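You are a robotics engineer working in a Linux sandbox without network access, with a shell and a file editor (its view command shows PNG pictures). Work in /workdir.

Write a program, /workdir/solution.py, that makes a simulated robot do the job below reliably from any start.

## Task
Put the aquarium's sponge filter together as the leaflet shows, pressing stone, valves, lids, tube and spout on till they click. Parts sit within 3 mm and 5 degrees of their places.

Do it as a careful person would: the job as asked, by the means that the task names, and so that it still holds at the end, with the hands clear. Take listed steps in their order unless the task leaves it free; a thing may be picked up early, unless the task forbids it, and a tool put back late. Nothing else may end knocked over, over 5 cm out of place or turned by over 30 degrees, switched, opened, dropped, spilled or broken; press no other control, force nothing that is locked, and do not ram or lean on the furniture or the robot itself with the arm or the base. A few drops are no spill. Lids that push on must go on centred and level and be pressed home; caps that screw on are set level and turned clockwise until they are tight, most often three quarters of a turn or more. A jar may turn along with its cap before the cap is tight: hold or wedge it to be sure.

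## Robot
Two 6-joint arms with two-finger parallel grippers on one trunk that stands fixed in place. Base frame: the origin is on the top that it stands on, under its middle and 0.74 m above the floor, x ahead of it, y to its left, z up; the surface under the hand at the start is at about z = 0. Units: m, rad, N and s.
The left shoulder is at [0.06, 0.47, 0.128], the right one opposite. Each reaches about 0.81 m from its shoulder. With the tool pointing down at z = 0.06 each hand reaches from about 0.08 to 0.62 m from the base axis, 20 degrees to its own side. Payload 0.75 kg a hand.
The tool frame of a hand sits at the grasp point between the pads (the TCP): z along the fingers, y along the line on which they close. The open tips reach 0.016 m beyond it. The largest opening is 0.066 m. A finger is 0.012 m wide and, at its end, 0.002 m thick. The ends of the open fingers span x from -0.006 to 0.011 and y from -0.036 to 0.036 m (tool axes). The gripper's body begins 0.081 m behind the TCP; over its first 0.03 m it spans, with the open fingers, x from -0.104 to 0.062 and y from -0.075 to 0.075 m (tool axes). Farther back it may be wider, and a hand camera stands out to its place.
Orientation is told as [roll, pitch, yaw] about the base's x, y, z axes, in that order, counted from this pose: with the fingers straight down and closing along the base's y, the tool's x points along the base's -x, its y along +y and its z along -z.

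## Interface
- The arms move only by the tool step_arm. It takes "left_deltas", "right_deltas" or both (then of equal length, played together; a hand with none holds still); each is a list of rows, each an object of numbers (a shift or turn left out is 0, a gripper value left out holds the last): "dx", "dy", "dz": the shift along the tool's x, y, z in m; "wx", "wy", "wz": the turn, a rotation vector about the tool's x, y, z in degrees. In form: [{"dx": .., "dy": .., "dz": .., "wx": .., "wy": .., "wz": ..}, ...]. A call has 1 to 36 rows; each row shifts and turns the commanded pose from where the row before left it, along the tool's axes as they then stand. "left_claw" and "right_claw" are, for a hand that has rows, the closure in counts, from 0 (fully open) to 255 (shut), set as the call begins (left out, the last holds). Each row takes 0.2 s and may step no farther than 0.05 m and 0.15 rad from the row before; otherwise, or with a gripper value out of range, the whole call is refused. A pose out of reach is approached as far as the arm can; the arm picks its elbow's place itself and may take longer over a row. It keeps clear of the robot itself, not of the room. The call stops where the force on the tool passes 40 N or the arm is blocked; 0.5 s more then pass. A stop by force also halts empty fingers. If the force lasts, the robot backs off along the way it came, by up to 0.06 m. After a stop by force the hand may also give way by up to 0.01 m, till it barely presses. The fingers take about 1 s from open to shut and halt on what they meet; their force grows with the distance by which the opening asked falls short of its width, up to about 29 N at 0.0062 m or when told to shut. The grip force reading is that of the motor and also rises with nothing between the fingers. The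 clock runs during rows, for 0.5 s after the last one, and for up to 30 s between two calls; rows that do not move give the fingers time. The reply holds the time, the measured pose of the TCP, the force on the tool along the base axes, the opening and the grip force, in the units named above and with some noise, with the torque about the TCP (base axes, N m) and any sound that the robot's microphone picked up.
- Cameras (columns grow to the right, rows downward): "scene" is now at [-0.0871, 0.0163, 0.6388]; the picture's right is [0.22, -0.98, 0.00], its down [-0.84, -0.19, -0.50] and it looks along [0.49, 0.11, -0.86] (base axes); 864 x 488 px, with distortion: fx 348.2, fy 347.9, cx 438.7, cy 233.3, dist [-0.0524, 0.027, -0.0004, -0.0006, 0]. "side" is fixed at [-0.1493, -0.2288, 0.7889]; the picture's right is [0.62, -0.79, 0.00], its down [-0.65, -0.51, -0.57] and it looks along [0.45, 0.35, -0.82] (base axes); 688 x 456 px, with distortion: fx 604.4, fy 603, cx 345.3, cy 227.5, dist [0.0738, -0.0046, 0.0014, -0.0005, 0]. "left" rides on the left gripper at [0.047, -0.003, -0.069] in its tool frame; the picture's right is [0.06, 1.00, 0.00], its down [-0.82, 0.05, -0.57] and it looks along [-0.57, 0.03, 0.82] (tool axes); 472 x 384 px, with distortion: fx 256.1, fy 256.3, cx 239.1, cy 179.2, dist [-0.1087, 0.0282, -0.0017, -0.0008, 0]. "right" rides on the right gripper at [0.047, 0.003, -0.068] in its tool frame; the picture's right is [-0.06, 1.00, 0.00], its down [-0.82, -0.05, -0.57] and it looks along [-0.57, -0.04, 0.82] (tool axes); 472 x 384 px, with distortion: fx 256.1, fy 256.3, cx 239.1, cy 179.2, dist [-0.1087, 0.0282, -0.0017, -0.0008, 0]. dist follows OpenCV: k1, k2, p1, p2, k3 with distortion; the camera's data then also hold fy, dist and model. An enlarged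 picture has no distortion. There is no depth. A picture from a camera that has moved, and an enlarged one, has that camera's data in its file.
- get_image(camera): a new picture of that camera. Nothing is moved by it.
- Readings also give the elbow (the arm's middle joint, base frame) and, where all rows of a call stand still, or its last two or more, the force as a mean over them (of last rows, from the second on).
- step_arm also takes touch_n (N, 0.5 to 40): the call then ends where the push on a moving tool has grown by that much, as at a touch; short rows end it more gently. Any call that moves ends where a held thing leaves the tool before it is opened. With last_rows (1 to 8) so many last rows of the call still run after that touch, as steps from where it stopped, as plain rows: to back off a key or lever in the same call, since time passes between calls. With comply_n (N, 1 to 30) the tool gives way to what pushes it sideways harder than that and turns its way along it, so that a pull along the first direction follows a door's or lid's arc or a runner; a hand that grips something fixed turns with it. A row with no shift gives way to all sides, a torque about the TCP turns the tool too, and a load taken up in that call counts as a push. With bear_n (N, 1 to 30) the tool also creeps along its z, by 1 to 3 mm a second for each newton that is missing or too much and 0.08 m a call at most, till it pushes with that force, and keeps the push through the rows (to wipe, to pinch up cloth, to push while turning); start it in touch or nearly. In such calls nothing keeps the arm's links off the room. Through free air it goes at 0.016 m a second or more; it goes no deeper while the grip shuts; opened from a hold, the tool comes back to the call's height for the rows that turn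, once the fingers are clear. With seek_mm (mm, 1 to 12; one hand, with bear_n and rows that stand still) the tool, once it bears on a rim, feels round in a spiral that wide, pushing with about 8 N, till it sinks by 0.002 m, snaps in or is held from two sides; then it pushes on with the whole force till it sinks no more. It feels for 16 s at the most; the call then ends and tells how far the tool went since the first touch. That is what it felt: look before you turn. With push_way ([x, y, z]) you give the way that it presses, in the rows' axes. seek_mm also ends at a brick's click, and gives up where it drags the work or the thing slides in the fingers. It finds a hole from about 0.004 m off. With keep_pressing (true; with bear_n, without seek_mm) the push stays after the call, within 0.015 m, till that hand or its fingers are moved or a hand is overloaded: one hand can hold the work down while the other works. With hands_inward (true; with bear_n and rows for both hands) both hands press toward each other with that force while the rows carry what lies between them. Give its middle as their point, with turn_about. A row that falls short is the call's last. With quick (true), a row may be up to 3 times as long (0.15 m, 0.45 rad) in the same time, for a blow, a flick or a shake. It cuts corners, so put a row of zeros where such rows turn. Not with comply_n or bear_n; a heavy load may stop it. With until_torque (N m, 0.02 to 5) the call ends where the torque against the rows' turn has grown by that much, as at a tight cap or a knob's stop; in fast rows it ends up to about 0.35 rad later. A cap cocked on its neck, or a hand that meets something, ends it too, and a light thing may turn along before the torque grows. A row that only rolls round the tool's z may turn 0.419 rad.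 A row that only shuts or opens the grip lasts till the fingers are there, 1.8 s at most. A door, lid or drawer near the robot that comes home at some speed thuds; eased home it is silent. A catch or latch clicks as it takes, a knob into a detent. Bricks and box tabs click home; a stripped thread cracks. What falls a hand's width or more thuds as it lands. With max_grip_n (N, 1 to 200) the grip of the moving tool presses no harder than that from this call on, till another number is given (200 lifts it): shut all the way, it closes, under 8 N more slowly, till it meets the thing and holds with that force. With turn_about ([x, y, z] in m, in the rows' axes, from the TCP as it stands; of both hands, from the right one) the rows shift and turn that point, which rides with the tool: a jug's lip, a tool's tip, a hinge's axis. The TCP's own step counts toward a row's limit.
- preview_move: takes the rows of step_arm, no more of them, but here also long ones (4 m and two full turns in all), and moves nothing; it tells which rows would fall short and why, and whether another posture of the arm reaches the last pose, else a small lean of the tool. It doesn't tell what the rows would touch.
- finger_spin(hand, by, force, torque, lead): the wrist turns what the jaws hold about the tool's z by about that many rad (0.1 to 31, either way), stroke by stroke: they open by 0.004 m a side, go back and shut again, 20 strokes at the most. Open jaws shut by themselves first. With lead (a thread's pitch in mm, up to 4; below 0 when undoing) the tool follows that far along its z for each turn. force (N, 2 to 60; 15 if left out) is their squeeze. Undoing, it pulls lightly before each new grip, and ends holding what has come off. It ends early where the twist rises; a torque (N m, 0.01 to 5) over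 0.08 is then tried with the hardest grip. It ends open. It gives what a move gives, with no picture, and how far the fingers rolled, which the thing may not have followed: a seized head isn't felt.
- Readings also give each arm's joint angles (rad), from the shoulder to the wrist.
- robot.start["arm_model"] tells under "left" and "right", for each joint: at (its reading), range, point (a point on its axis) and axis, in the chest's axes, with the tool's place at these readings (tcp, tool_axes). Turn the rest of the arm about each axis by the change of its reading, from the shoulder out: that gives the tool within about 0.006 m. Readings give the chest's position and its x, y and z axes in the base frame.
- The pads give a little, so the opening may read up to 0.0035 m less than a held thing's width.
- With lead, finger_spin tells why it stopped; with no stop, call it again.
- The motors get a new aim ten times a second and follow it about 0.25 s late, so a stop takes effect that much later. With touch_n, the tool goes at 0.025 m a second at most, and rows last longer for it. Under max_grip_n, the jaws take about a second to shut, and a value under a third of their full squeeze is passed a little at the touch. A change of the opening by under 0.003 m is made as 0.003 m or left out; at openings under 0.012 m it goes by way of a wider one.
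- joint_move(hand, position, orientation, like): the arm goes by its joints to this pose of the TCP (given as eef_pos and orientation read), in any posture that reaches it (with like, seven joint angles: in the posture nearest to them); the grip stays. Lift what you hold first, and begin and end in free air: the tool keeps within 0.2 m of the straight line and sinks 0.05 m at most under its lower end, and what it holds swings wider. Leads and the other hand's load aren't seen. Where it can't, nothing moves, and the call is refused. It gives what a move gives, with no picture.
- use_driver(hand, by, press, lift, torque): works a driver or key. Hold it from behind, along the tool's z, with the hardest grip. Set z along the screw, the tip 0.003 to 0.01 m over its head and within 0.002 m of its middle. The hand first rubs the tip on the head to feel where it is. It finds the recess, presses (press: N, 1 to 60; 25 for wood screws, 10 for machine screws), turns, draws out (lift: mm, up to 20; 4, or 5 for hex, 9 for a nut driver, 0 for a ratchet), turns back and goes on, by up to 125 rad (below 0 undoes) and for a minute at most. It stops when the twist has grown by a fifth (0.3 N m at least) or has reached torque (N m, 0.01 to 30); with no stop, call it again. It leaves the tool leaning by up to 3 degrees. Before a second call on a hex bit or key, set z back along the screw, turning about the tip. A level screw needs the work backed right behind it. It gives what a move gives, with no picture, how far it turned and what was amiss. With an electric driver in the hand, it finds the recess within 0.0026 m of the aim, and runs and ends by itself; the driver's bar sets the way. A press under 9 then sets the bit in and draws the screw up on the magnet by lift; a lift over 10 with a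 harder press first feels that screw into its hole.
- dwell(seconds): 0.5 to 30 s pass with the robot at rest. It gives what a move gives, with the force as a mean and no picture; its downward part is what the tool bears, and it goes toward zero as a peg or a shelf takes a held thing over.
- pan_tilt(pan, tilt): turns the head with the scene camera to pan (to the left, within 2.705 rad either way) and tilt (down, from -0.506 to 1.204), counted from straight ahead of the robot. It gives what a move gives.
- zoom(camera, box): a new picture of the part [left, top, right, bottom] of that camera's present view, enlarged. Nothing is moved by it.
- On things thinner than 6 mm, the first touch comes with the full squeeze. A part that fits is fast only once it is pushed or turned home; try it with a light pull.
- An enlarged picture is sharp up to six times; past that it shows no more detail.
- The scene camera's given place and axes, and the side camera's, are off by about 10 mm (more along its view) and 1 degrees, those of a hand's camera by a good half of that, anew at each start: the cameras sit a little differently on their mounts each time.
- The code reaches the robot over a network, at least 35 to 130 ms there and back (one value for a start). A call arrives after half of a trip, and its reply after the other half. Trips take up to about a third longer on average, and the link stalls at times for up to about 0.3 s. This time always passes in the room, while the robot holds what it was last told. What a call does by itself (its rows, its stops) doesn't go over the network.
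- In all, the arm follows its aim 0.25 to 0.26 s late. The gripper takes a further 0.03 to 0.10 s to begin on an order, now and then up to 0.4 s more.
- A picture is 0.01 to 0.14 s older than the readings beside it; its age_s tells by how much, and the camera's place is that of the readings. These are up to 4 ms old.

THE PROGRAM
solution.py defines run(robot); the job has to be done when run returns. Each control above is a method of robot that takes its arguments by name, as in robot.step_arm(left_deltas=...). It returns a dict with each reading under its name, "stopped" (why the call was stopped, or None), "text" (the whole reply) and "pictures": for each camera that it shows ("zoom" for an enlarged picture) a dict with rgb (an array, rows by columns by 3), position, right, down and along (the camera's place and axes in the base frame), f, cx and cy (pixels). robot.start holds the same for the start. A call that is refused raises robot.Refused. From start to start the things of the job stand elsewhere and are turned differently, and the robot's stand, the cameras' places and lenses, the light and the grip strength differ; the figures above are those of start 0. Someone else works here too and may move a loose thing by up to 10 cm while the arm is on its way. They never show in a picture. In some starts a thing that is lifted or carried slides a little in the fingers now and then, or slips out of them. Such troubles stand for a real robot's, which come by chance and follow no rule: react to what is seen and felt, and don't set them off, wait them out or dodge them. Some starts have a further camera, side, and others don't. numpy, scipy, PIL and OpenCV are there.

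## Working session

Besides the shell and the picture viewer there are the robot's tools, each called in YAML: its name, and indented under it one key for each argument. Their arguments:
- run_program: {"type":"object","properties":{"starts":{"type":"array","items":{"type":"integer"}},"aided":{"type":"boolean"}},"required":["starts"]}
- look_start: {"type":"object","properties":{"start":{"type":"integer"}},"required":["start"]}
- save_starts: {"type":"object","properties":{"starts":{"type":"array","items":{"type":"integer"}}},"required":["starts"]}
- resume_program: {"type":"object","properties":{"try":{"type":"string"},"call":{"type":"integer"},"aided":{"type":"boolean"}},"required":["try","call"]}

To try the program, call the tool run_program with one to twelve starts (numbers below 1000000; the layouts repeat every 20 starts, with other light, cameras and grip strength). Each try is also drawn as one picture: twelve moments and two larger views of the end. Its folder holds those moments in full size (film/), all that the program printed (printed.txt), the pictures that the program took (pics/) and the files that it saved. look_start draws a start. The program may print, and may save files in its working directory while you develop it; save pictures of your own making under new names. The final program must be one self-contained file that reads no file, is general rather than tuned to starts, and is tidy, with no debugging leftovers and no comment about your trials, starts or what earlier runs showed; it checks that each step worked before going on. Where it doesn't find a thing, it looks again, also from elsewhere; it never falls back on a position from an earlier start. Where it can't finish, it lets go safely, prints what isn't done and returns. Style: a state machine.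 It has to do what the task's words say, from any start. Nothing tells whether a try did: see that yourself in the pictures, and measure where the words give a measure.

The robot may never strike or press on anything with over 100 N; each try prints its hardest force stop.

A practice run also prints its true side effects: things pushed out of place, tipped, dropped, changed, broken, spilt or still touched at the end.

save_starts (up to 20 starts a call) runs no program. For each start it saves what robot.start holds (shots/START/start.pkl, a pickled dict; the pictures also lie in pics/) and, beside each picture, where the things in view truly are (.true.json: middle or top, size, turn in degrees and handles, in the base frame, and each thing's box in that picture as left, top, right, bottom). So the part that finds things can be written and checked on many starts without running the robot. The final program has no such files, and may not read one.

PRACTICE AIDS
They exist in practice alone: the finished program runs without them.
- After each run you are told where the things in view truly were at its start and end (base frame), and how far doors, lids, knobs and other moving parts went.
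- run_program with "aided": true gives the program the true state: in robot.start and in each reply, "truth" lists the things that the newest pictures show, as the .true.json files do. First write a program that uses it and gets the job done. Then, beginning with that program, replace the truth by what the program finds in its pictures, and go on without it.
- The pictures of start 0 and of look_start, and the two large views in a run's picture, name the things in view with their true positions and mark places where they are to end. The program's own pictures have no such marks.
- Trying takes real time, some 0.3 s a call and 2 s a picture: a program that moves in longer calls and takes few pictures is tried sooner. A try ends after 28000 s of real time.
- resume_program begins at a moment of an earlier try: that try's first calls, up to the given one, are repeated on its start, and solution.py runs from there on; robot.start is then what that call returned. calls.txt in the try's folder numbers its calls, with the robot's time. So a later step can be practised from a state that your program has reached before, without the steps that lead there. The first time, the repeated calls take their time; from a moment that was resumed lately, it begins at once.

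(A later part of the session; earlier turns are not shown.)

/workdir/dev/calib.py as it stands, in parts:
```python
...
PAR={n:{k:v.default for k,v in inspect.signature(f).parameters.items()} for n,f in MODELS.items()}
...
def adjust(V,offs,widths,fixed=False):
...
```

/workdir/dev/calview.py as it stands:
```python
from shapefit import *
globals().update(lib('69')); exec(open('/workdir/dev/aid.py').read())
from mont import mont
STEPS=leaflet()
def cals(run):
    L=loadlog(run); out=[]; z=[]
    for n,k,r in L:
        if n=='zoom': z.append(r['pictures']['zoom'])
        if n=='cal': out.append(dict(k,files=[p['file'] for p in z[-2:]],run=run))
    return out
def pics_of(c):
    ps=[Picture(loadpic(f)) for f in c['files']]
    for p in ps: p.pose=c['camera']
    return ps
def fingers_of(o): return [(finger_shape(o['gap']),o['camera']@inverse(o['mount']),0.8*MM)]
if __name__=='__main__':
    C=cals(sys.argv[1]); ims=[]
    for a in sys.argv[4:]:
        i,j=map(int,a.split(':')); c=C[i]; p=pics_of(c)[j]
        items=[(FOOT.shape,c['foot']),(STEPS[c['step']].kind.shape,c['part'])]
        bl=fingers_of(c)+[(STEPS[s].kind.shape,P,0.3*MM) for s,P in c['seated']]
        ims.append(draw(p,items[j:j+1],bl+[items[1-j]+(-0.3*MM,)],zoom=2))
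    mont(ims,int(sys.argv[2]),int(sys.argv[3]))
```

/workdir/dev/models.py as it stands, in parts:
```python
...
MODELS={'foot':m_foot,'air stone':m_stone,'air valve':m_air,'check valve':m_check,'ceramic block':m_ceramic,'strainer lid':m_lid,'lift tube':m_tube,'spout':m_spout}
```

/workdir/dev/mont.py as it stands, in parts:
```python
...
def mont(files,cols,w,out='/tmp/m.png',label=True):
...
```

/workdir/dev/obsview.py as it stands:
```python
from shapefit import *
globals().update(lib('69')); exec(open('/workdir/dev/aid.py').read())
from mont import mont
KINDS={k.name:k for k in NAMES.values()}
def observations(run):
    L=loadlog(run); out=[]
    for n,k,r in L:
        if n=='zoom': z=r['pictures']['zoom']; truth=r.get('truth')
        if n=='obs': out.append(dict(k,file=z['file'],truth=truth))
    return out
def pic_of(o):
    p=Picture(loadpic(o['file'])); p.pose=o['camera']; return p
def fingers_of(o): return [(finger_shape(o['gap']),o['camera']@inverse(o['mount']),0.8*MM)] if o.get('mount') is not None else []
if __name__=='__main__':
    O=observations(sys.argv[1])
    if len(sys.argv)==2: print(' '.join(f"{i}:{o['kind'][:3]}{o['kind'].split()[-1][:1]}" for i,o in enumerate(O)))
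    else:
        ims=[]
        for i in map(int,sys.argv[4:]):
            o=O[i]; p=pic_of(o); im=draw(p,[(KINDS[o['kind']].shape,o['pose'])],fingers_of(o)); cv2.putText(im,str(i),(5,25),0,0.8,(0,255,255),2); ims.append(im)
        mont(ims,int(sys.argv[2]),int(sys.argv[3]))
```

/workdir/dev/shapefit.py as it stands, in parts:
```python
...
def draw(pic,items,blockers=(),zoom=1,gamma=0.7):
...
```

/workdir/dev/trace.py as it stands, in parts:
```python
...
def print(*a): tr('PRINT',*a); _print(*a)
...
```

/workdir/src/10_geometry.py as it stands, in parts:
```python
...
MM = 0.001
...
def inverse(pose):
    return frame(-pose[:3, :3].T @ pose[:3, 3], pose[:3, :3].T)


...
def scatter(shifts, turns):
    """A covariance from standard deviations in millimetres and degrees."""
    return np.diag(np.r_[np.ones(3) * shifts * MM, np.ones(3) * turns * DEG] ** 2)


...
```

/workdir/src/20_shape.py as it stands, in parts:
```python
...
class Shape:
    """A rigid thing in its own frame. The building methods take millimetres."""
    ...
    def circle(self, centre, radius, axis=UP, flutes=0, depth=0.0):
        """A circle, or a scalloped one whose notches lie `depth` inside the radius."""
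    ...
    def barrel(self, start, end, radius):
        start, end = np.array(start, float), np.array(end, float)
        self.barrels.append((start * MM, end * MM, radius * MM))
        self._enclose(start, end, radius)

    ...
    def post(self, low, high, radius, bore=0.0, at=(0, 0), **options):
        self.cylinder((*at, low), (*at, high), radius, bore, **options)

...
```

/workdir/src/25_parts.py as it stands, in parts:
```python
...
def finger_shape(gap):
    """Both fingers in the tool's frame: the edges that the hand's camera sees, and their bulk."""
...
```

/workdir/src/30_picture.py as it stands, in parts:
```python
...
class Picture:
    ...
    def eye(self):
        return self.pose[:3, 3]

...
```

View /tmp/m.png

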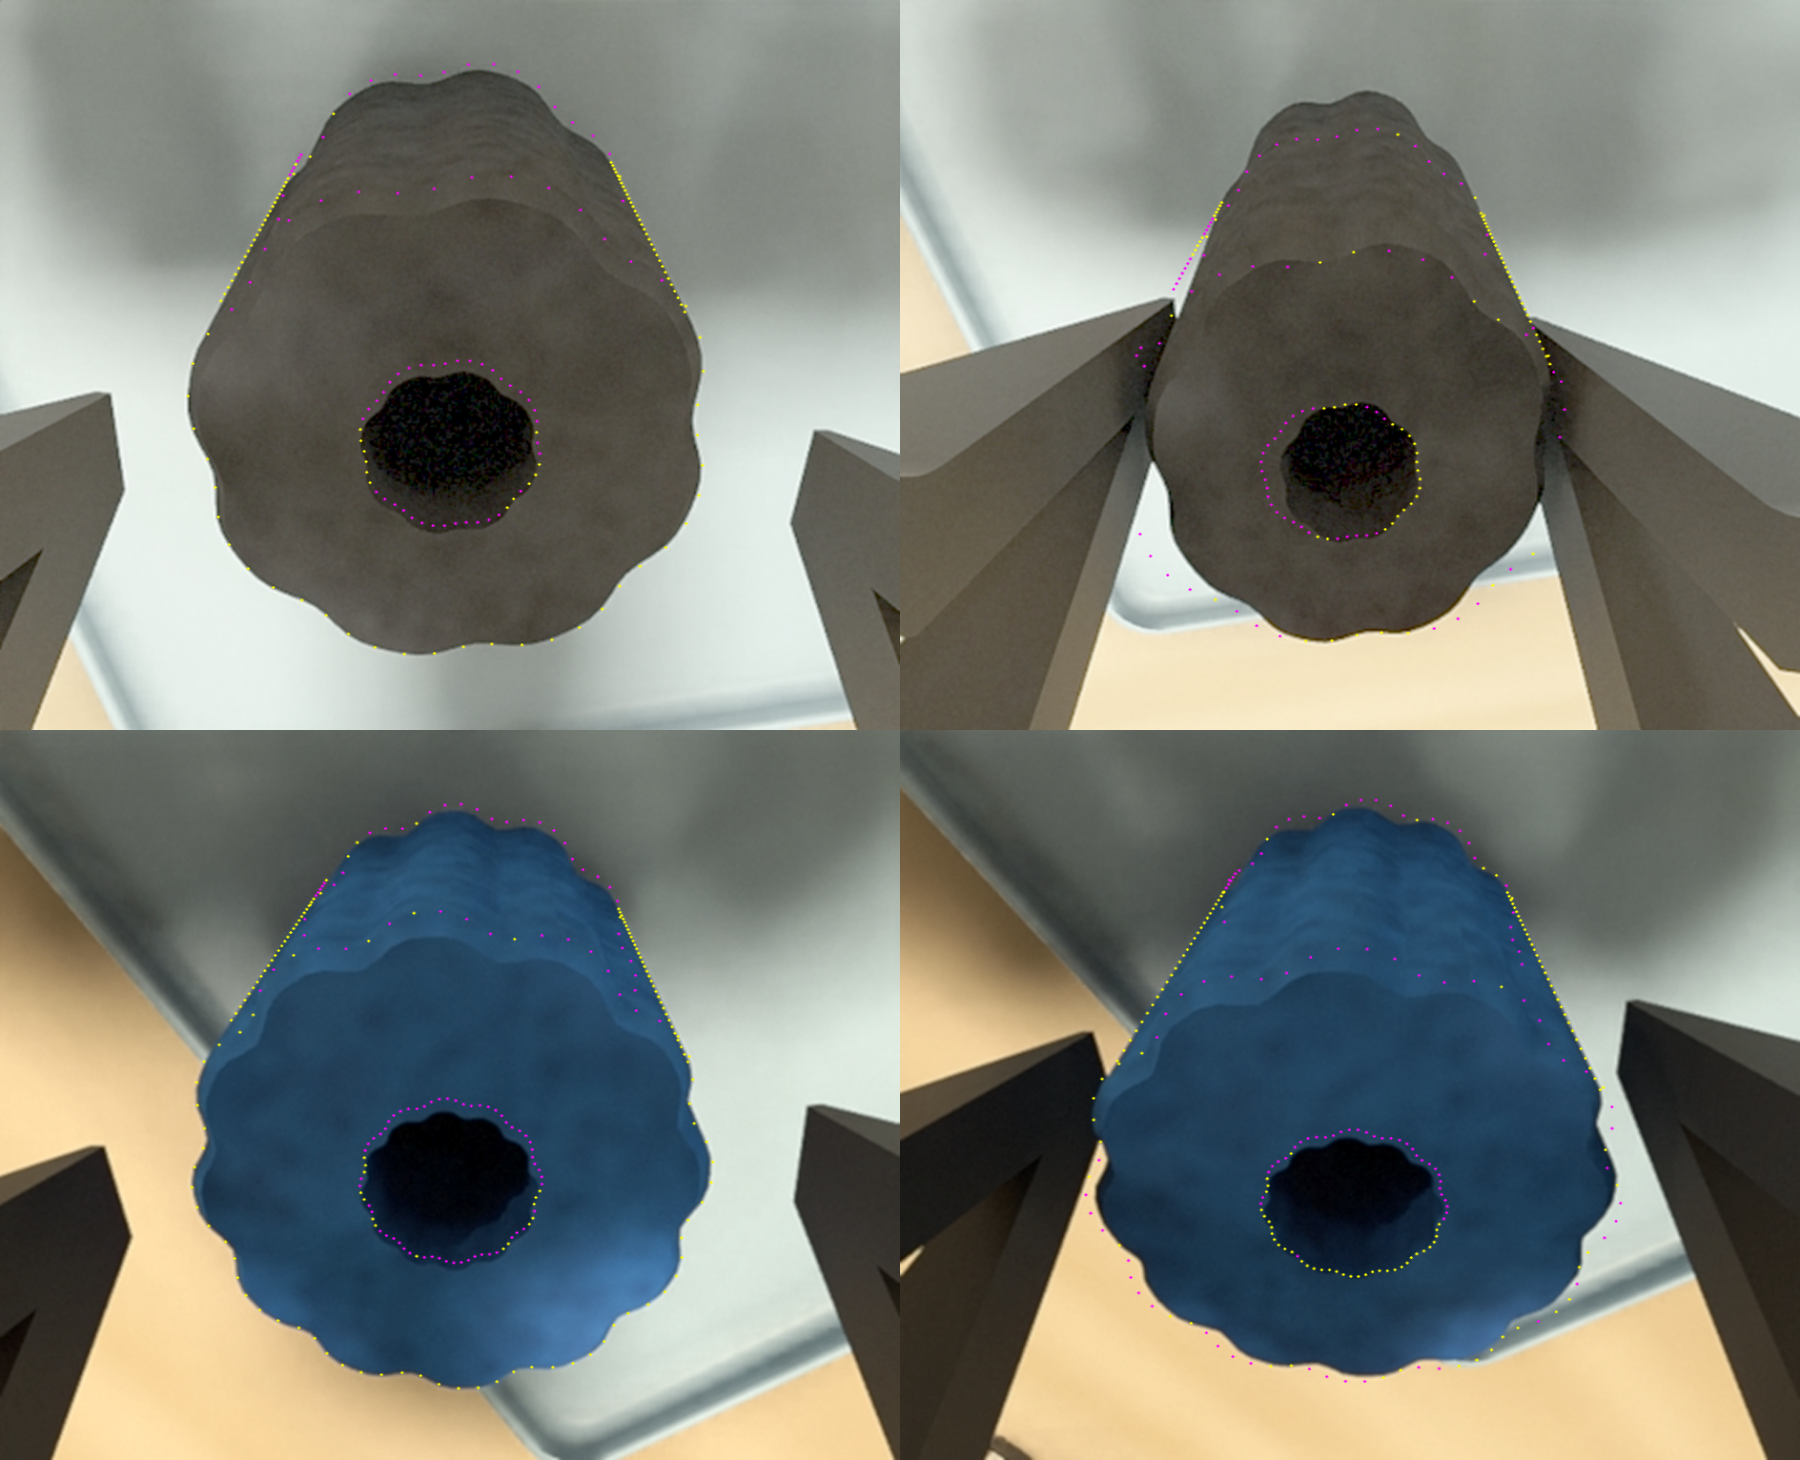

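```bash
cd /workdir/dev; awk '/== fetch black/{n++} n==1' ../runs/014_start41/trace.txt | grep -v "obs.*foot" | cut -c1-140 | sed -n 9,52p
cat >> models.py <<'E'
def sponge(n,R,d,z0,z1,Rt,h,hr,hd,rs):
    s=Shape(2.0); s.post(0,h,Rt-d-0.2,hr,ends=(0,0),sides=False); s.post(z0,z1,R-d,hr,ends=(0,0),sides=False); s.barrel((0,0,z0),(0,0,z1),rs)
    s.circle((0,0,z0),R,flutes=n,depth=d); s.circle((0,0,h),Rt,flutes=n,depth=d); s.circle((0,0,h),hr,flutes=n,depth=hd); return s
def m_black(R=26.0,d=2.15,z0=2.0,z1=63.0,Rt=24.5,h=65.0,hr=8.8,hd=0.65,rs=25.5): return sponge(8,R,d,z0,z1,Rt,h,hr,hd,rs)
def m_blue(R=26.0,d=2.15,z0=2.0,z1=63.0,Rt=24.5,h=65.0,hr=8.8,hd=0.65,rs=25.5): return sponge(12,R,d,z0,z1,Rt,h,hr,hd,rs)
MODELS.update({'black sponge':m_black,'blue sponge':m_blue})
E
cat > calib2.py <<'E'
from calib import *
V=[]
for run in ('14_41','13_41','10_0'):
    for o in observations(run):
        if 'sponge' in o['kind'] and not o['held'] and o.get('state','fetch')=='fetch' and o['pose'][2,3]<0.02:
            cam=inverse(o['pose'])@o['camera']
            V.append(dict(items=[dict(kind=o['kind'],pose=np.eye(4),key=None)],cam=cam,prior=cam,pics=[pic_of(o)],bl=[],gap=o['gap'],mount=o['mount'],spread=scatter(6,3)))
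print(len(V))
adjust(V,{},(2.5,2,1.5,1.5,1.0,1.0,0.7,0.5,0.4,0.3,0.25,0.2,0.2))
for m in PAR:
    if 'sponge' in m: print(m,','.join(f'{k}={v:.2f}' for k,v in PAR[m].items()))
ims=[]
for v in V[:12]:
    k=v['items'][0]['kind']; v['pics'][0].pose=v['cam']; ims.append(draw(v['pics'][0],[(MODELS[k](**PAR[k]),np.eye(4))],[(finger_shape(v['gap']),v['cam']@inverse(v['mount']),0.8*MM)],gamma=0.5))
mont(ims,4,470)
E
python3 calib2.py | tail -4
```

```text
     obs98 black sponge   n=181 sup=0.49 sur= 0.6 d=[ -0.1  -0.1  -0.5  -0.1   0.0   0.0] ok=True
     obs98 black sponge   n=181 sup=0.49 sur= 0.5 d=[ -0.1  -0.1  -0.5  -0.1   0.0   0.1] ok=True
   settle -> True (0) tip [303.5  384.68  43.79] F [2.  0.1 3.8] gap 65.3  
     obs99 black sponge   n=172 sup=0.18 sur= 4.7 d=[  1.3  -0.6  -0.6   0.9  -0.1  -0.3] ok=False
     obs99 black sponge   n=164 sup=0.39 sur=10.1 d=[  8.1  -1.4  -5.9   0.5  -2.7   1.2] ok=False
   pick -> None (10) at [-130.22  -99.06  -27.51] tilt 0.5 T(304,384,b25,tilt1,yaw-117) F [ 0.1  1.2 -5.1] gap 44.0  
== thread black sponge t=486 call=410
   travel -> None (1) at [-0.91  1.49 92.03] tilt 0.1 T(289,219,b144,tilt0,yaw-147) F [ 1.3 -0.8  4.3] gap 42.2  
     obs101 strainer lid   n= 99 sup=0.71 sur= 4.6 d=[ -0.3   0.7   2.2  -0.0  -0.0   0.0] ok=True
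     obs102 black sponge   n=164 sup=0.16 sur= 4.0 d=[  0.3  -0.2  -0.9   0.3   1.5  -0.9] ok=False
     obs102 black sponge   n=155 sup=0.34 sur=10.3 d=[  5.5  -5.6  -5.9  -0.9  -2.0   1.8] ok=False
   regard -> None (3) at [-0.79  0.9  91.59] tilt 0.0 T(289,219,b144,tilt0,yaw-147) F [ 1.3 -0.8  4.3] gap 42.2  
     obs104 strainer lid   n= 93 sup=0.73 sur= 2.6 d=[ -0.2   0.2   1.5   0.0  -0.0  -0.0] ok=True
     obs105 black sponge   n=168 sup=0.15 sur= 4.6 d=[  0.9  -1.1  -0.8   0.8  -0.4  -0.9] ok=False
     obs105 black sponge   n=153 sup=0.36 sur=13.5 d=[  7.4  -6.1  -6.8  -1.2  -3.2   1.9] ok=False
   regard -> None (3) at [-0.57  0.05 77.07] tilt 0.1 T(288,220,b130,tilt0,yaw-147) F [ 1.  -0.8  4.6] gap 42.2  
   settle -> True (0) at [-0.57  0.05 77.07] tilt 0.1 T(288,220,b130,tilt0,yaw-147) F [ 1.  -0.8  4.6] gap 42.2  
     obs107 strainer lid   n= 92 sup=0.78 sur= 1.8 d=[ -0.2   0.2   1.1   0.0  -0.0   0.0] ok=True
     obs108 black sponge   n=164 sup=0.16 sur= 3.9 d=[  1.0  -1.1  -0.9   0.8  -0.1  -0.5] ok=False
     obs108 black sponge   n=153 sup=0.35 sur=13.4 d=[  7.4  -6.1  -6.7  -1.2  -3.2   1.9] ok=False
   regard -> None (3) at [-0.5  -0.28 69.86] tilt 0.0 T(288,220,b123,tilt0,yaw-147) F [ 1.1 -0.1  4.3] gap 42.2  
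   settle -> True (2) at [-0.18  0.64 69.04] tilt 0.7 T(288,220,b121,tilt2,yaw-146) F [ 2.8 -1.1  3. ] gap 41.6  
   tap -> True (3) at [-0.38 -0.66 59.01] tilt 1.3 T(288,220,b111,tilt3,yaw-146) F [-3.1  2.7  0.6] gap 49.3  
== press black sponge t=503 call=427
   bear(0.5) -> True (1) at [ 0.08 -0.45 48.99] tilt 0.2 T(287,220,b103,tilt3,yaw-147) F [ 5.5 -6.2  6. ] gap 49.1  
   bear(0.5) -> True (1) at [-0.19 -0.8  41.11] tilt 0.2 T(287,220,b96,tilt2,yaw-147) F [ 2.3 -2.   5.5] gap 49.1  
   bear(0.5) -> True (1) at [-0.27 -1.23 32.92] tilt 0.1 T(287,221,b88,tilt1,yaw-147) F [ 0.5 -1.8  6.6] gap 48.8  
   bear(0.5) -> True (1) at [-0.18 -1.33 25.34] tilt 0.1 T(287,221,b81,tilt1,yaw-147) F [ 1.4 -1.7  4.1] gap 49.3  
   bear(0.5) -> True (1) at [-0.08 -1.06 17.85] tilt 0.1 T(287,221,b73,tilt1,yaw-147) F [ 0.6 -1.2  6.2] gap 49.3  
   bear(0.5) -> True (1) at [-0.31 -1.52 11.36] tilt 0.1 T(287,221,b67,tilt1,yaw-147) F [ 1.2 -1.2  6.2] gap 49.1  
   bear(0.5) -> True (1) at [ 0.02 -1.56  7.37] tilt 0.2 T(287,221,b63,tilt1,yaw-147) F [ 0.6 -1.8  4.9] gap 48.8  
   bear(0.5) -> True (1) at [-0.22 -1.58  3.77] tilt 0.2 T(287,221,b59,tilt1,yaw-147) F [ 1.5 -2.   4.5] gap 49.1  
   bear(0.5) -> True (1) at [-0.1  -1.67  0.28] tilt 0.2 T(287,221,b56,tilt1,yaw-147) F [ 1.  -1.6  4.9] gap 48.8  
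   bear(0.5) -> True (1) at [-0.12 -1.65 -2.81] tilt 0.1 T(287,221,b53,tilt1,yaw-147) F [ 0.6 -1.7  5.9] gap 48.8  
   bear(0.5) -> True (1) at [-0.38 -1.2  -3.4 ] tilt 0.1 T(287,221,b53,tilt0,yaw-147) F [ 0.7 -1.6 10.3] gap 48.8  
   bear(0.5) -> True (1) at [-0.36 -0.93 -3.9 ] tilt 0.1 T(287,221,b53,tilt0,yaw-147) F [-1.1 -0.4 10.4] gap 48.8  
   bear(3) -> True (1) at [-0.24 -1.35 -4.2 ] tilt 0.1 T(287,221,b53,tilt0,yaw-147) F [ 0.1 -1.7  8.4] gap 48.8  
   bear(6) -> True (1) at [-0.38 -1.21 -5.28] tilt 0.2 T(287,221,b53,tilt0,yaw-147) F [ 2.2 -3.4 11.3] gap 48.8  
   bear(0) -> True (1) at [-0.51 -2.06 -5.37] tilt 0.3 T(287,221,b53,tilt0,yaw-147) F [-2.4  0.8 -1.7] gap 49.1  
   bear(0) -> True (1) at [-0.63 -2.21 -5.01] tilt 0.4 T(286,221,b53,tilt0,yaw-147) F [-0.5 -0.8 -2. ] gap 49.5  
   spread -> None (1) at [-0.56 -2.28 -5.01] tilt 0.4 T(286,221,b53,tilt0,yaw-147) F [ 1.5 -2.1 -0.4] gap 60.5  
== check black sponge t=526 call=449
     obs110 black sponge   n=174 sup=0.48 sur= 7.7 d=[ -0.8   2.2   2.7   0.0  -0.9   0.1] ok=True
     obs110 black sponge   n=174 sup=0.48 sur= 3.0 d=[ -0.7   2.2   2.7   0.0  -1.0   0.2] ok=True
0.2 support {'black s': 0.71, 'blue sp': 0.81}
0.2 support {'black s': 0.7, 'blue sp': 0.81}
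black sponge R=25.95,d=2.14,z0=2.13,z1=63.00,Rt=24.69,h=65.00,hr=8.81,hd=0.70,rs=25.83
blue sponge R=25.86,d=2.05,z0=2.10,z1=63.00,Rt=24.62,h=65.00,hr=8.72,hd=0.64,rs=25.84
```

View /tmp/m.png

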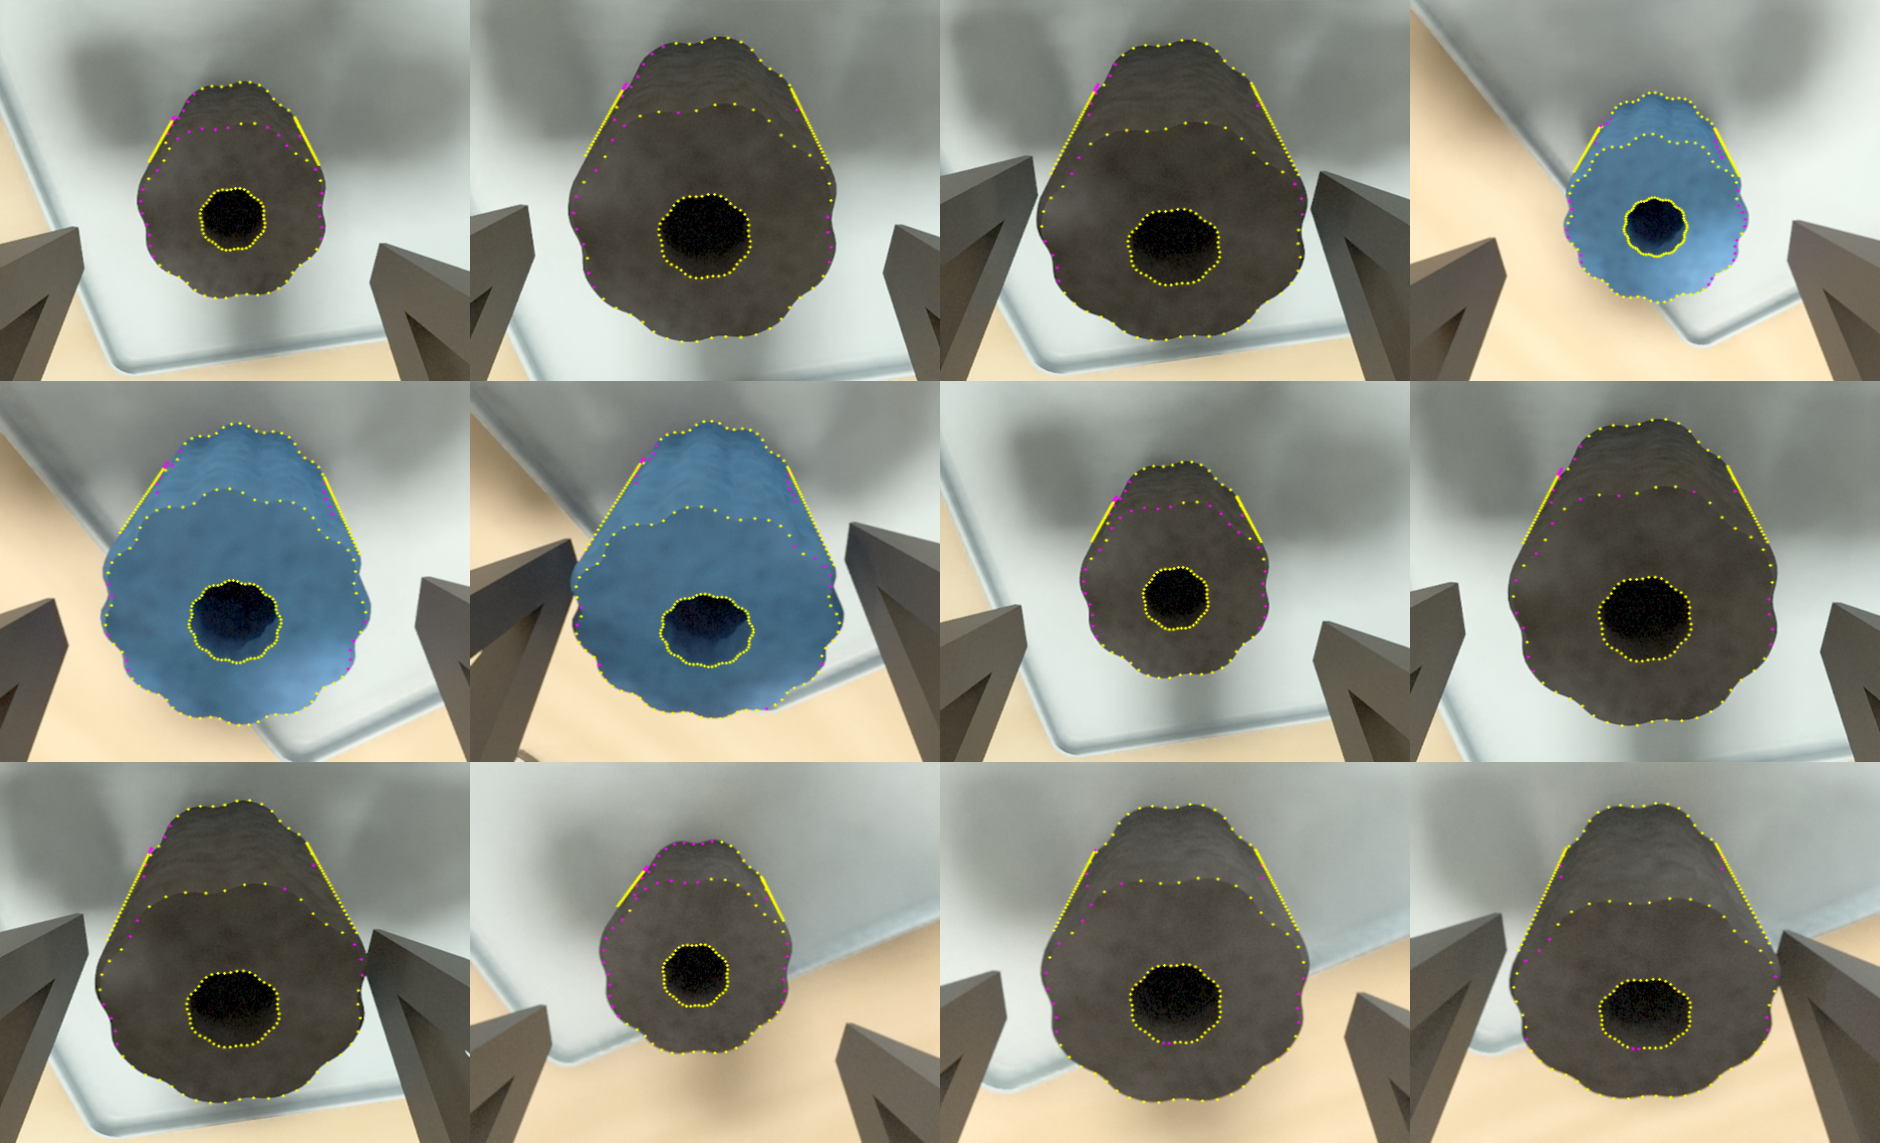

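```bash
cd /workdir; ls; ls src dev; wc -l src/*; cat src/10_geometry.py src/20_shape.py src/25_parts.py src/26_kinds.py
```

```text
dev
pics
runs
shots
solution.py
src
start0
dev:
aid.py
an1.py
an2.py
an3.py
an4.py
an5.py
base.py
build.py
calib.py
calib2.py
calview.py
common.py
drift2.py
e10.py
e11.py
e5.py
e6.py
e7.py
e8.py
e9.py
fit_finger.py
fit_foot.py
fit_parts.py
ident.py
ident2.py
io_.py
kin0.py
logw.py
models.py
mont.py
obsview.py
plan0.py
plot.py
shapefit.py
steps.py
stiff.py
stiff2.py
sub.py
trace.py

src:
10_geometry.py
20_shape.py
25_parts.py
26_kinds.py
30_picture.py
40_chart.py
50_arm.py
55_hand.py
60_terrain.py
65_plan.py
70_worker.py
90_job.py
  108 src/10_geometry.py
  134 src/20_shape.py
  128 src/25_parts.py
   73 src/26_kinds.py
  221 src/30_picture.py
  153 src/40_chart.py
  188 src/50_arm.py
  137 src/55_hand.py
   76 src/60_terrain.py
  136 src/65_plan.py
  256 src/70_worker.py
  114 src/90_job.py
 1724 total
import functools
import itertools

import cv2
import numpy as np
from scipy.linalg import block_diag
from scipy.spatial import ConvexHull
from scipy.spatial.transform import Rotation

MM = 0.001
DEG = np.pi / 180
UP = np.array([0.0, 0.0, 1.0])
TOOL_DOWN = np.diag([-1.0, 1.0, -1.0])


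# ---------------------------------------------------------------------------
# Rigid frames (4 x 4 matrices)
# ---------------------------------------------------------------------------

def turn(vector):
    return cv2.Rodrigues(np.asarray(vector, float))[0]


def turn_vector(matrix):
    return Rotation.from_matrix(matrix).as_rotvec()


def frame(position=(0, 0, 0), axes=None):
    out = np.eye(4)
    out[:3, 3] = position
    if axes is not None:
        out[:3, :3] = axes
    return out


def upright(position, yaw=0.0):
    return frame(position, turn(yaw * UP))


def inverse(pose):
    return frame(-pose[:3, :3].T @ pose[:3, 3], pose[:3, :3].T)


def carry(pose, points):
    return np.asarray(points, float) @ pose[:3, :3].T + pose[:3, 3]


def nudged(pose, twist):
    """The pose shifted by twist[:3] and turned about its own origin by twist[3:]."""
    return frame(pose[:3, 3] + twist[:3], turn(twist[3:]) @ pose[:3, :3])


def twist_between(start, end):
    return np.r_[end[:3, 3] - start[:3, 3], turn_vector(end[:3, :3] @ start[:3, :3].T)]


def unit(vectors):
    return vectors / (np.linalg.norm(vectors, axis=-1, keepdims=True) + 1e-12)


def wrap(angle):
    return (angle + np.pi) % (2 * np.pi) - np.pi


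def yaw_of(pose):
    return np.arctan2(pose[1, 0] - pose[0, 1], pose[0, 0] + pose[1, 1])


def tilt_of(pose):
    return np.arccos(np.clip(pose[2, 2], -1, 1))


def shortest_turn(start, end):
    """The rotation matrix that takes one unit vector to another."""
    axis = np.cross(start, end)
    return turn(unit(axis) * np.arctan2(np.linalg.norm(axis), start @ end))


def lever(arm):
    """The matrix that tells a twist about one point as a twist about a point `arm` farther on."""
    out = np.eye(6)
    out[:3, 3:] = np.cross(arm, np.eye(3))
    return out


def both(axes):
    """The rotation applied to both halves of a twist."""
    return block_diag(axes, axes)


def scatter(shifts, turns):
    """A covariance from standard deviations in millimetres and degrees."""
    return np.diag(np.r_[np.ones(3) * shifts * MM, np.ones(3) * turns * DEG] ** 2)


def raised(pose, height):
    return frame(height * UP) @ pose


def swung(pose, axes, pivot):
    """The pose turned by the rotation matrix about a point."""
    return frame(pivot - axes @ pivot, axes) @ pose


def across(axis):
    """Two unit vectors square to the axis and to each other."""
    first = unit(np.cross([0.0, 1.0, 0.0] if abs(axis[1]) < 0.9 else UP, axis))
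    return first, np.cross(axis, first)


# ---------------------------------------------------------------------------
# Shapes: edges to match in pictures, and solids that hide them
# ---------------------------------------------------------------------------

class Shape:
    """A rigid thing in its own frame. The building methods take millimetres."""

    SKIN = 0.12 * MM

    def __init__(self, spacing=1.5):
        self.spacing = spacing * MM
        self.points = np.zeros((0, 3))
        self.tangents = np.zeros((0, 3))
        self.barrels = []   # (start, end, radius): round sides, outlined anew for each viewpoint
        self.tubes = []     # (start, end, radius, bore)
        self.hulls = []     # rows of (normal, offset) of a convex solid
        self.lumps = []     # corner points that enclose each solid

    def _add(self, points, tangents):
        self.points = np.vstack([self.points, points])
        self.tangents = np.vstack([self.tangents, unit(tangents)])

    def line(self, start, end):
        start, end = np.multiply(start, MM), np.multiply(end, MM)
        count = max(2, int(round(np.linalg.norm(end - start) / self.spacing)))
        share = (np.arange(count)[:, None] + 0.5) / count
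        self._add(start + share * (end - start), np.tile(end - start, (count, 1)))

    def circle(self, centre, radius, axis=UP, flutes=0, depth=0.0):
        """A circle, or a scalloped one whose notches lie `depth` inside the radius."""
        count = 6 * flutes or max(12, int(2 * np.pi * radius * MM / self.spacing))
        first, second = across(np.asarray(axis, float))

        def at(angle):
            reach = radius - depth * (1 - np.abs(np.cos(flutes * angle / 2)))
            ring = np.cos(angle)[:, None] * first + np.sin(angle)[:, None] * second
            return (np.asarray(centre) + reach[:, None] * ring) * MM

        angles = (np.arange(count) + 0.5) * 2 * np.pi / count
        self._add(at(angles), at(angles + 1e-3) - at(angles))

    def barrel(self, start, end, radius):
        start, end = np.array(start, float), np.array(end, float)
        self.barrels.append((start * MM, end * MM, radius * MM))
        self._enclose(start, end, radius)

    def cylinder(self, start, end, radius, bore=0.0, ends=(True, True), sides=True):
        start, end = np.array(start, float), np.array(end, float)
        self.tubes.append((start * MM, end * MM, radius * MM, bore * MM))
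        if sides:
            self.barrel(start, end, radius)
        else:
            self._enclose(start, end, radius)
        for centre, drawn in zip((start, end), ends):
            if drawn:
                self.circle(centre, radius, unit(end - start))
        if bore and ends[1]:
            self.circle(end, bore, unit(end - start))

    def post(self, low, high, radius, bore=0.0, at=(0, 0), **options):
        self.cylinder((*at, low), (*at, high), radius, bore, **options)

    def bend(self, centre, start, end, radius):
        """A quarter turn of pipe about the centre, from one spoke to the other."""
        angles = np.linspace(0, np.pi / 2, 13)[:, None]
        spine = np.asarray(centre) + np.cos(angles) * start + np.sin(angles) * end
        for first, second in zip(spine, spine[1:]):
            self.barrel(first, second, radius)
        for first, second in zip(spine[::3], spine[3::3]):
            self.tubes.append((first * MM, second * MM, (radius - 0.5) * MM, 0.0))

    def hull(self, corners):
        planes = ConvexHull(np.multiply(corners, MM)).equations
        self.hulls.append(np.unique(planes.round(7), axis=0))
        self.lumps.append(np.multiply(corners, MM))

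    def _enclose(self, start, end, radius):
        angles = np.arange(12) * np.pi / 6
        ring = radius * np.c_[np.cos(angles), np.sin(angles)] @ across(unit(end - start))
        self.lumps.append(np.vstack([start + ring, end + ring]) * MM)

    def outline(self, eye):
        """Points and tangents of all edges, as seen from the eye (own frame)."""
        points, tangents = [self.points], [self.tangents]
        for start, end, radius in self.barrels:
            length = np.linalg.norm(end - start)
            axis = (end - start) / length
            toward = eye - start - axis * ((eye - start) @ axis)
            ratio = min(radius / (np.linalg.norm(toward) + 1e-9), 1.0)
            toward = unit(toward)
            count = max(1, int(round(length / self.spacing)))
            spine = start + (np.arange(count)[:, None] + 0.5) / count * (end - start)
            for side in (-1, 1):
                aside = side * np.sqrt(1 - ratio ** 2) * np.cross(axis, toward)
                points.append(spine + radius * (ratio * toward + aside))
                tangents.append(np.tile(axis, (count, 1)))
        return np.vstack(points), np.vstack(tangents)

    def hides(self, eye, points, grow=-SKIN):
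        """Which of the points (own frame) lie behind the solids, grown by so much."""
        rays = points - eye
        hidden = np.zeros(len(points), bool)
        for start, end, radius, bore in self.tubes:
            length = np.linalg.norm(end - start)
            axis = (end - start) / length
            height, rise = (eye - start) @ axis, rays @ axis + 1e-12
            low, high = (-grow - height) / rise, (length + grow - height) / rise
            flat_eye, flat_rays = eye - start - height * axis, rays - rise[:, None] * axis
            enter, leave = self._within(flat_eye, flat_rays, radius + grow)
            enter = np.maximum(np.maximum(enter, np.minimum(low, high)), 0)
            leave = np.minimum(np.minimum(leave, np.maximum(low, high)), 1)
            blocked = enter < leave
            if bore:
                into, out_of = self._within(flat_eye, flat_rays, max(bore - grow, 0))
                blocked &= ~((into <= enter) & (leave <= out_of))
            hidden |= blocked
        for planes in self.hulls:
            pace = rays @ planes[:, :3].T + 1e-12
            crossing = (grow - planes[:, 3] - planes[:, :3] @ eye) / pace
            enter = np.where(pace < 0, crossing, 0).max(axis=1)
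            leave = np.where(pace > 0, crossing, 1).min(axis=1)
            hidden |= np.maximum(enter, 0) < np.minimum(leave, 1)
        return hidden

    @staticmethod
    def _within(origin, rays, radius):
        """The stretch of each ray that lies within the radius of zero."""
        square = (rays * rays).sum(axis=1) + 1e-18
        middle = -(rays @ origin) / square
        spread = middle ** 2 - (origin @ origin - radius ** 2) / square
        half = np.where(spread > 0, np.sqrt(np.abs(spread)), -1.0)
        return middle - half, middle + half


# ---------------------------------------------------------------------------
# The filter's parts (millimetres; origin in the middle of the underside)
# ---------------------------------------------------------------------------

CUP_OFFSET = 54.0
BARB_OFFSET = -33.0
TRAY_FLOOR = 4.0 * MM


def foot_shape():
    shape = Shape(2.5)
    length, width, low, high, round_off = 85.8, 40.8, 1.25, 12.0, 3.95
    for level, side in itertools.product((low + round_off, high - round_off), (-1, 1)):
        shape.cylinder((-length, side * width, level), (length, side * width, level), round_off, ends=(0, 0))
        shape.cylinder((side * length, -width, level), (side * length, width, level), round_off, ends=(0, 0))
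    core = np.array([length, width, (high - low) / 2 - round_off])
    shape.hull([np.multiply(corner, core + round_off * way) + (0, 0, (high + low) / 2)
                for corner in itertools.product((-1, 1), repeat=3) for way in np.eye(3)])
    for x in (-CUP_OFFSET, CUP_OFFSET):
        shape.post(high, 38, 24, 21.35, at=(x, 0))
        shape.circle((x, 0, high), 21.35)
    shape.post(high, 35.9, 17, 13.65)
    shape.post(high, 23.5, 13.65, ends=(0, 1), sides=False)
    shape.post(23.5, 34, 1.4)
    shape.post(high, 24, 6.95, at=(0, BARB_OFFSET))
    shape.post(24, 32, 2.5, at=(0, BARB_OFFSET), ends=(1, 0))
    return shape


def tray_shape(rim):
    shape = Shape(5.0)
    for quarter in range(4):
        side = turn(quarter * np.pi / 2 * UP)
        for reach, level in ((100.0, rim), (97.0, rim), (98.5, 0.5)):
            shape.line(side @ (-86, reach, level), side @ (86, reach, level))
        shape.hull([side @ (x, y, z) for x in (-90, 90) for y in (97.0, 98.5) for z in (0, rim)])
    return shape


def stone_shape():
    shape = Shape(1.0)
    shape.post(0.9, 29.2, 7.5, ends=(1, 0))
    shape.post(29.2, 30.1, 6.6, ends=(0, 1), sides=False)
    return shape


def air_valve_shape():
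    shape = Shape(0.9)
    shape.post(0, 25.5, 6.95)
    shape.post(25.5, 26.3, 5.95, ends=(0, 1), sides=False)
    shape.post(26.3, 32.5, 2.58, ends=(1, 0))
    shape.post(32.5, 34, 1.75, ends=(0, 1), sides=False)
    shape.cylinder((0, -8.95, 16.1), (0, -12, 16.1), 5)
    shape.cylinder((0, -6.8, 16.1), (0, -8.95, 16.1), 1.95, ends=(0, 0))
    return shape


def check_valve_shape():
    shape = Shape(0.9)
    shape.post(0.5, 27, 7)
    shape.post(11.9, 16.55, 7.3)
    shape.post(27, 28.1, 6, ends=(0, 1), sides=False)
    shape.post(28.1, 35, 2.56, ends=(1, 0))
    shape.post(35, 37, 1.8, ends=(0, 1), sides=False)
    return shape


def ceramic_shape():
    shape = Shape(2.0)
    shape.post(1.45, 34.3, 20)
    shape.post(34.3, 36, 18.5, 5.85, ends=(0, 1), sides=False)
    return shape


def lid_shape():
    shape = Shape(2.0)
    shape.post(0, 20.95, 27)
    shape.post(20.95, 23.2, 20, ends=(0, 0), sides=False)
    shape.post(23.2, 88, 8, ends=(1, 0))
    shape.post(88, 95, 5, ends=(0, 1), sides=False)
    return shape


def sponge_shape(flutes):
    shape = Shape(2.0)
    shape.post(0.0, 65.0, 23.6, 9.2, ends=(0, 0), sides=False)
    shape.barrel((0, 0, 0), (0, 0, 65), 25.7)
    shape.circle((0, 0, 0), 26.1, flutes=flutes, depth=2.15)
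    shape.circle((0, 0, 65), 26.1, flutes=flutes, depth=2.15)
    shape.circle((0, 0, 65), 9.15, flutes=flutes, depth=0.65)
    return shape


def tube_shape():
    shape = Shape(2.0)
    shape.post(0.0, 140.0, 12.55)
    shape.circle((0, 0, 10.3), 12.55)
    shape.circle((0, 0, 16.0), 12.55)
    return shape


def spout_shape():
    shape = Shape(1.5)
    shape.post(0.0, 18.1, 15.0)
    shape.post(18.1, 25.9, 12.1, ends=(1, 0))
    shape.bend((0, -9.8, 25.9), np.array([0, 9.8, 0]), np.array([0, 0, 9.8]), 12.1)
    shape.cylinder((0, -9.8, 35.7), (0, -31.1, 35.7), 12.1, ends=(0, 1))
    return shape


def finger_shape(gap):
    """Both fingers in the tool's frame: the edges that the hand's camera sees, and their bulk."""
    shape = Shape(1.0)
    for side in (-1, 1):
        def spot(x, y, z):
            return x, side * (gap / MM / 2 + y), z

        near, far, outer = spot(8.95, 0.1, 15.84), spot(-0.83, 0, 15.5), spot(8.95, 1.8, 15.84)
        back, inner = spot(13.6, 12.6, -8), spot(-13.84, 3.6, -20)
        for start, end in ((near, far), (near, outer), (outer, back), (far, inner)):
            shape.line(start, end)
        shape.hull([near, far, outer, spot(-0.83, 1.8, 15.5), spot(19.8, 27, -40), spot(19.8, 5.6, -40),
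                    spot(-21.2, 5.6, -40), spot(-21.2, 27, -40)])
        shape.hull([spot(x, y, z) for x, z in ((17, -22), (25, -38), (25, -65), (-22, -65), (-15, -22))
                    for y in (4, 32)])
    return shape


class Kind:
    """A sort of thing: its shape, and how it is held (millimetres, newtons)."""

    def __init__(self, name, shape, hold=0.0, width=0.0, squeeze=200.0, period=0.0, facing=None, ledge=0.0):
        self.name, self.shape = name, shape
        self.hold = hold * MM        # height of the TCP over the underside
        self.width = width * MM      # between the pads
        self.squeeze = squeeze
        self.period = period * DEG   # turn after which it looks the same; 0 for a round thing
        self.facing = facing         # for a thing that has to point a certain way: the hand's best heading on it
        self.ledge = ledge * MM      # height of a face on which the fingertips can press it home
        self.corners = np.vstack(shape.lumps)
        self.middle = (self.corners.min(axis=0) + self.corners.max(axis=0)) / 2
        self.extent = np.linalg.norm(self.corners - self.middle, axis=1).max()
        self.height = self.corners[:, 2].max()
        self.radius = np.linalg.norm(self.corners[:, :2], axis=1).max()

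    def fills(self, gap):
        """Whether shut fingers that stand so far apart can be holding it."""
        return 0.55 * self.width < gap < self.width + 3 * MM


FOOT = Kind("foot", foot_shape(), period=360)
LOW_TRAY = Kind("small parts tray", tray_shape(12.0), period=90)
DEEP_TRAY = Kind("rinsing tray", tray_shape(22.0), period=90)
STONE = Kind("air stone", stone_shape(), hold=30, width=14, ledge=30)
AIR_VALVE = Kind("air valve", air_valve_shape(), hold=24, width=13, period=360, facing=90, ledge=25)
CHECK_VALVE = Kind("check valve", check_valve_shape(), hold=24, width=13, ledge=27)
CERAMIC = Kind("ceramic block", ceramic_shape(), hold=44, width=39)
LID = Kind("strainer lid", lid_shape(), hold=43, width=16, ledge=24)
BLACK_SPONGE = Kind("black sponge", sponge_shape(8), hold=56, width=50, squeeze=5, period=45)
BLUE_SPONGE = Kind("blue sponge", sponge_shape(12), hold=56, width=50, squeeze=5, period=30)
TUBE = Kind("lift tube", tube_shape(), hold=112, width=24, ledge=140)
SPOUT = Kind("spout", spout_shape(), hold=22, width=30, period=360, facing=-90, ledge=18)


class Step:
    """One part of the leaflet and its place on the foot (millimetres).

    `play` is how far off it may be and still go in, `travel` its way from the rim of the close
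    fit down to its seat, `depth` its way from where it could first touch anything.
    """

    def __init__(self, kind, seat, play, travel, depth=None, host=None, clicks=True):
        self.kind, self.host, self.clicks = kind, host, clicks
        self.seat = frame(np.multiply(seat, MM))
        self.play, self.travel, self.depth = play * MM, travel * MM, (depth or travel) * MM
        self.part = None
        self.done = False

    def place(self, foot):
        """Where the part is to end: on the part that bears it, if there is one."""
        pose = foot.pose @ self.seat
        if self.host:
            pose[:3, 3] = carry(self.host.part.pose, self.seat[:3, 3] - self.host.seat[:3, 3])
        return pose


def leaflet():
    """The steps in their order. Knob and outlet point along the foot's -y, as their own -y do."""
    stone = Step(STONE, (0, 0, 26), 0.65, 8)
    air_valve = Step(AIR_VALVE, (0, BARB_OFFSET, 24), 0.65, 9)
    check_valve = Step(CHECK_VALVE, (0, BARB_OFFSET, 50), 0.65, 8, host=air_valve)
    sides = (-CUP_OFFSET, CUP_OFFSET)
    ceramics = [Step(CERAMIC, (x, 0, 12), 1.2, 26, clicks=False) for x in sides]
    lids = [Step(LID, (x, 0, 30), 0.8, 8, 18) for x in sides]
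    sponges = [Step(kind, (x, 0, 53), 1.5, 65, 72, lid, clicks=False)
               for kind, x, lid in zip((BLACK_SPONGE, BLUE_SPONGE), sides, lids)]
    tube = Step(TUBE, (0, 0, 24), 0.9, 12, 32)
    spout = Step(SPOUT, (0, 0, 150), 0.8, 14, host=tube)
    return [stone, air_valve, check_valve, *ceramics, *lids, *sponges, tube, spout]
```

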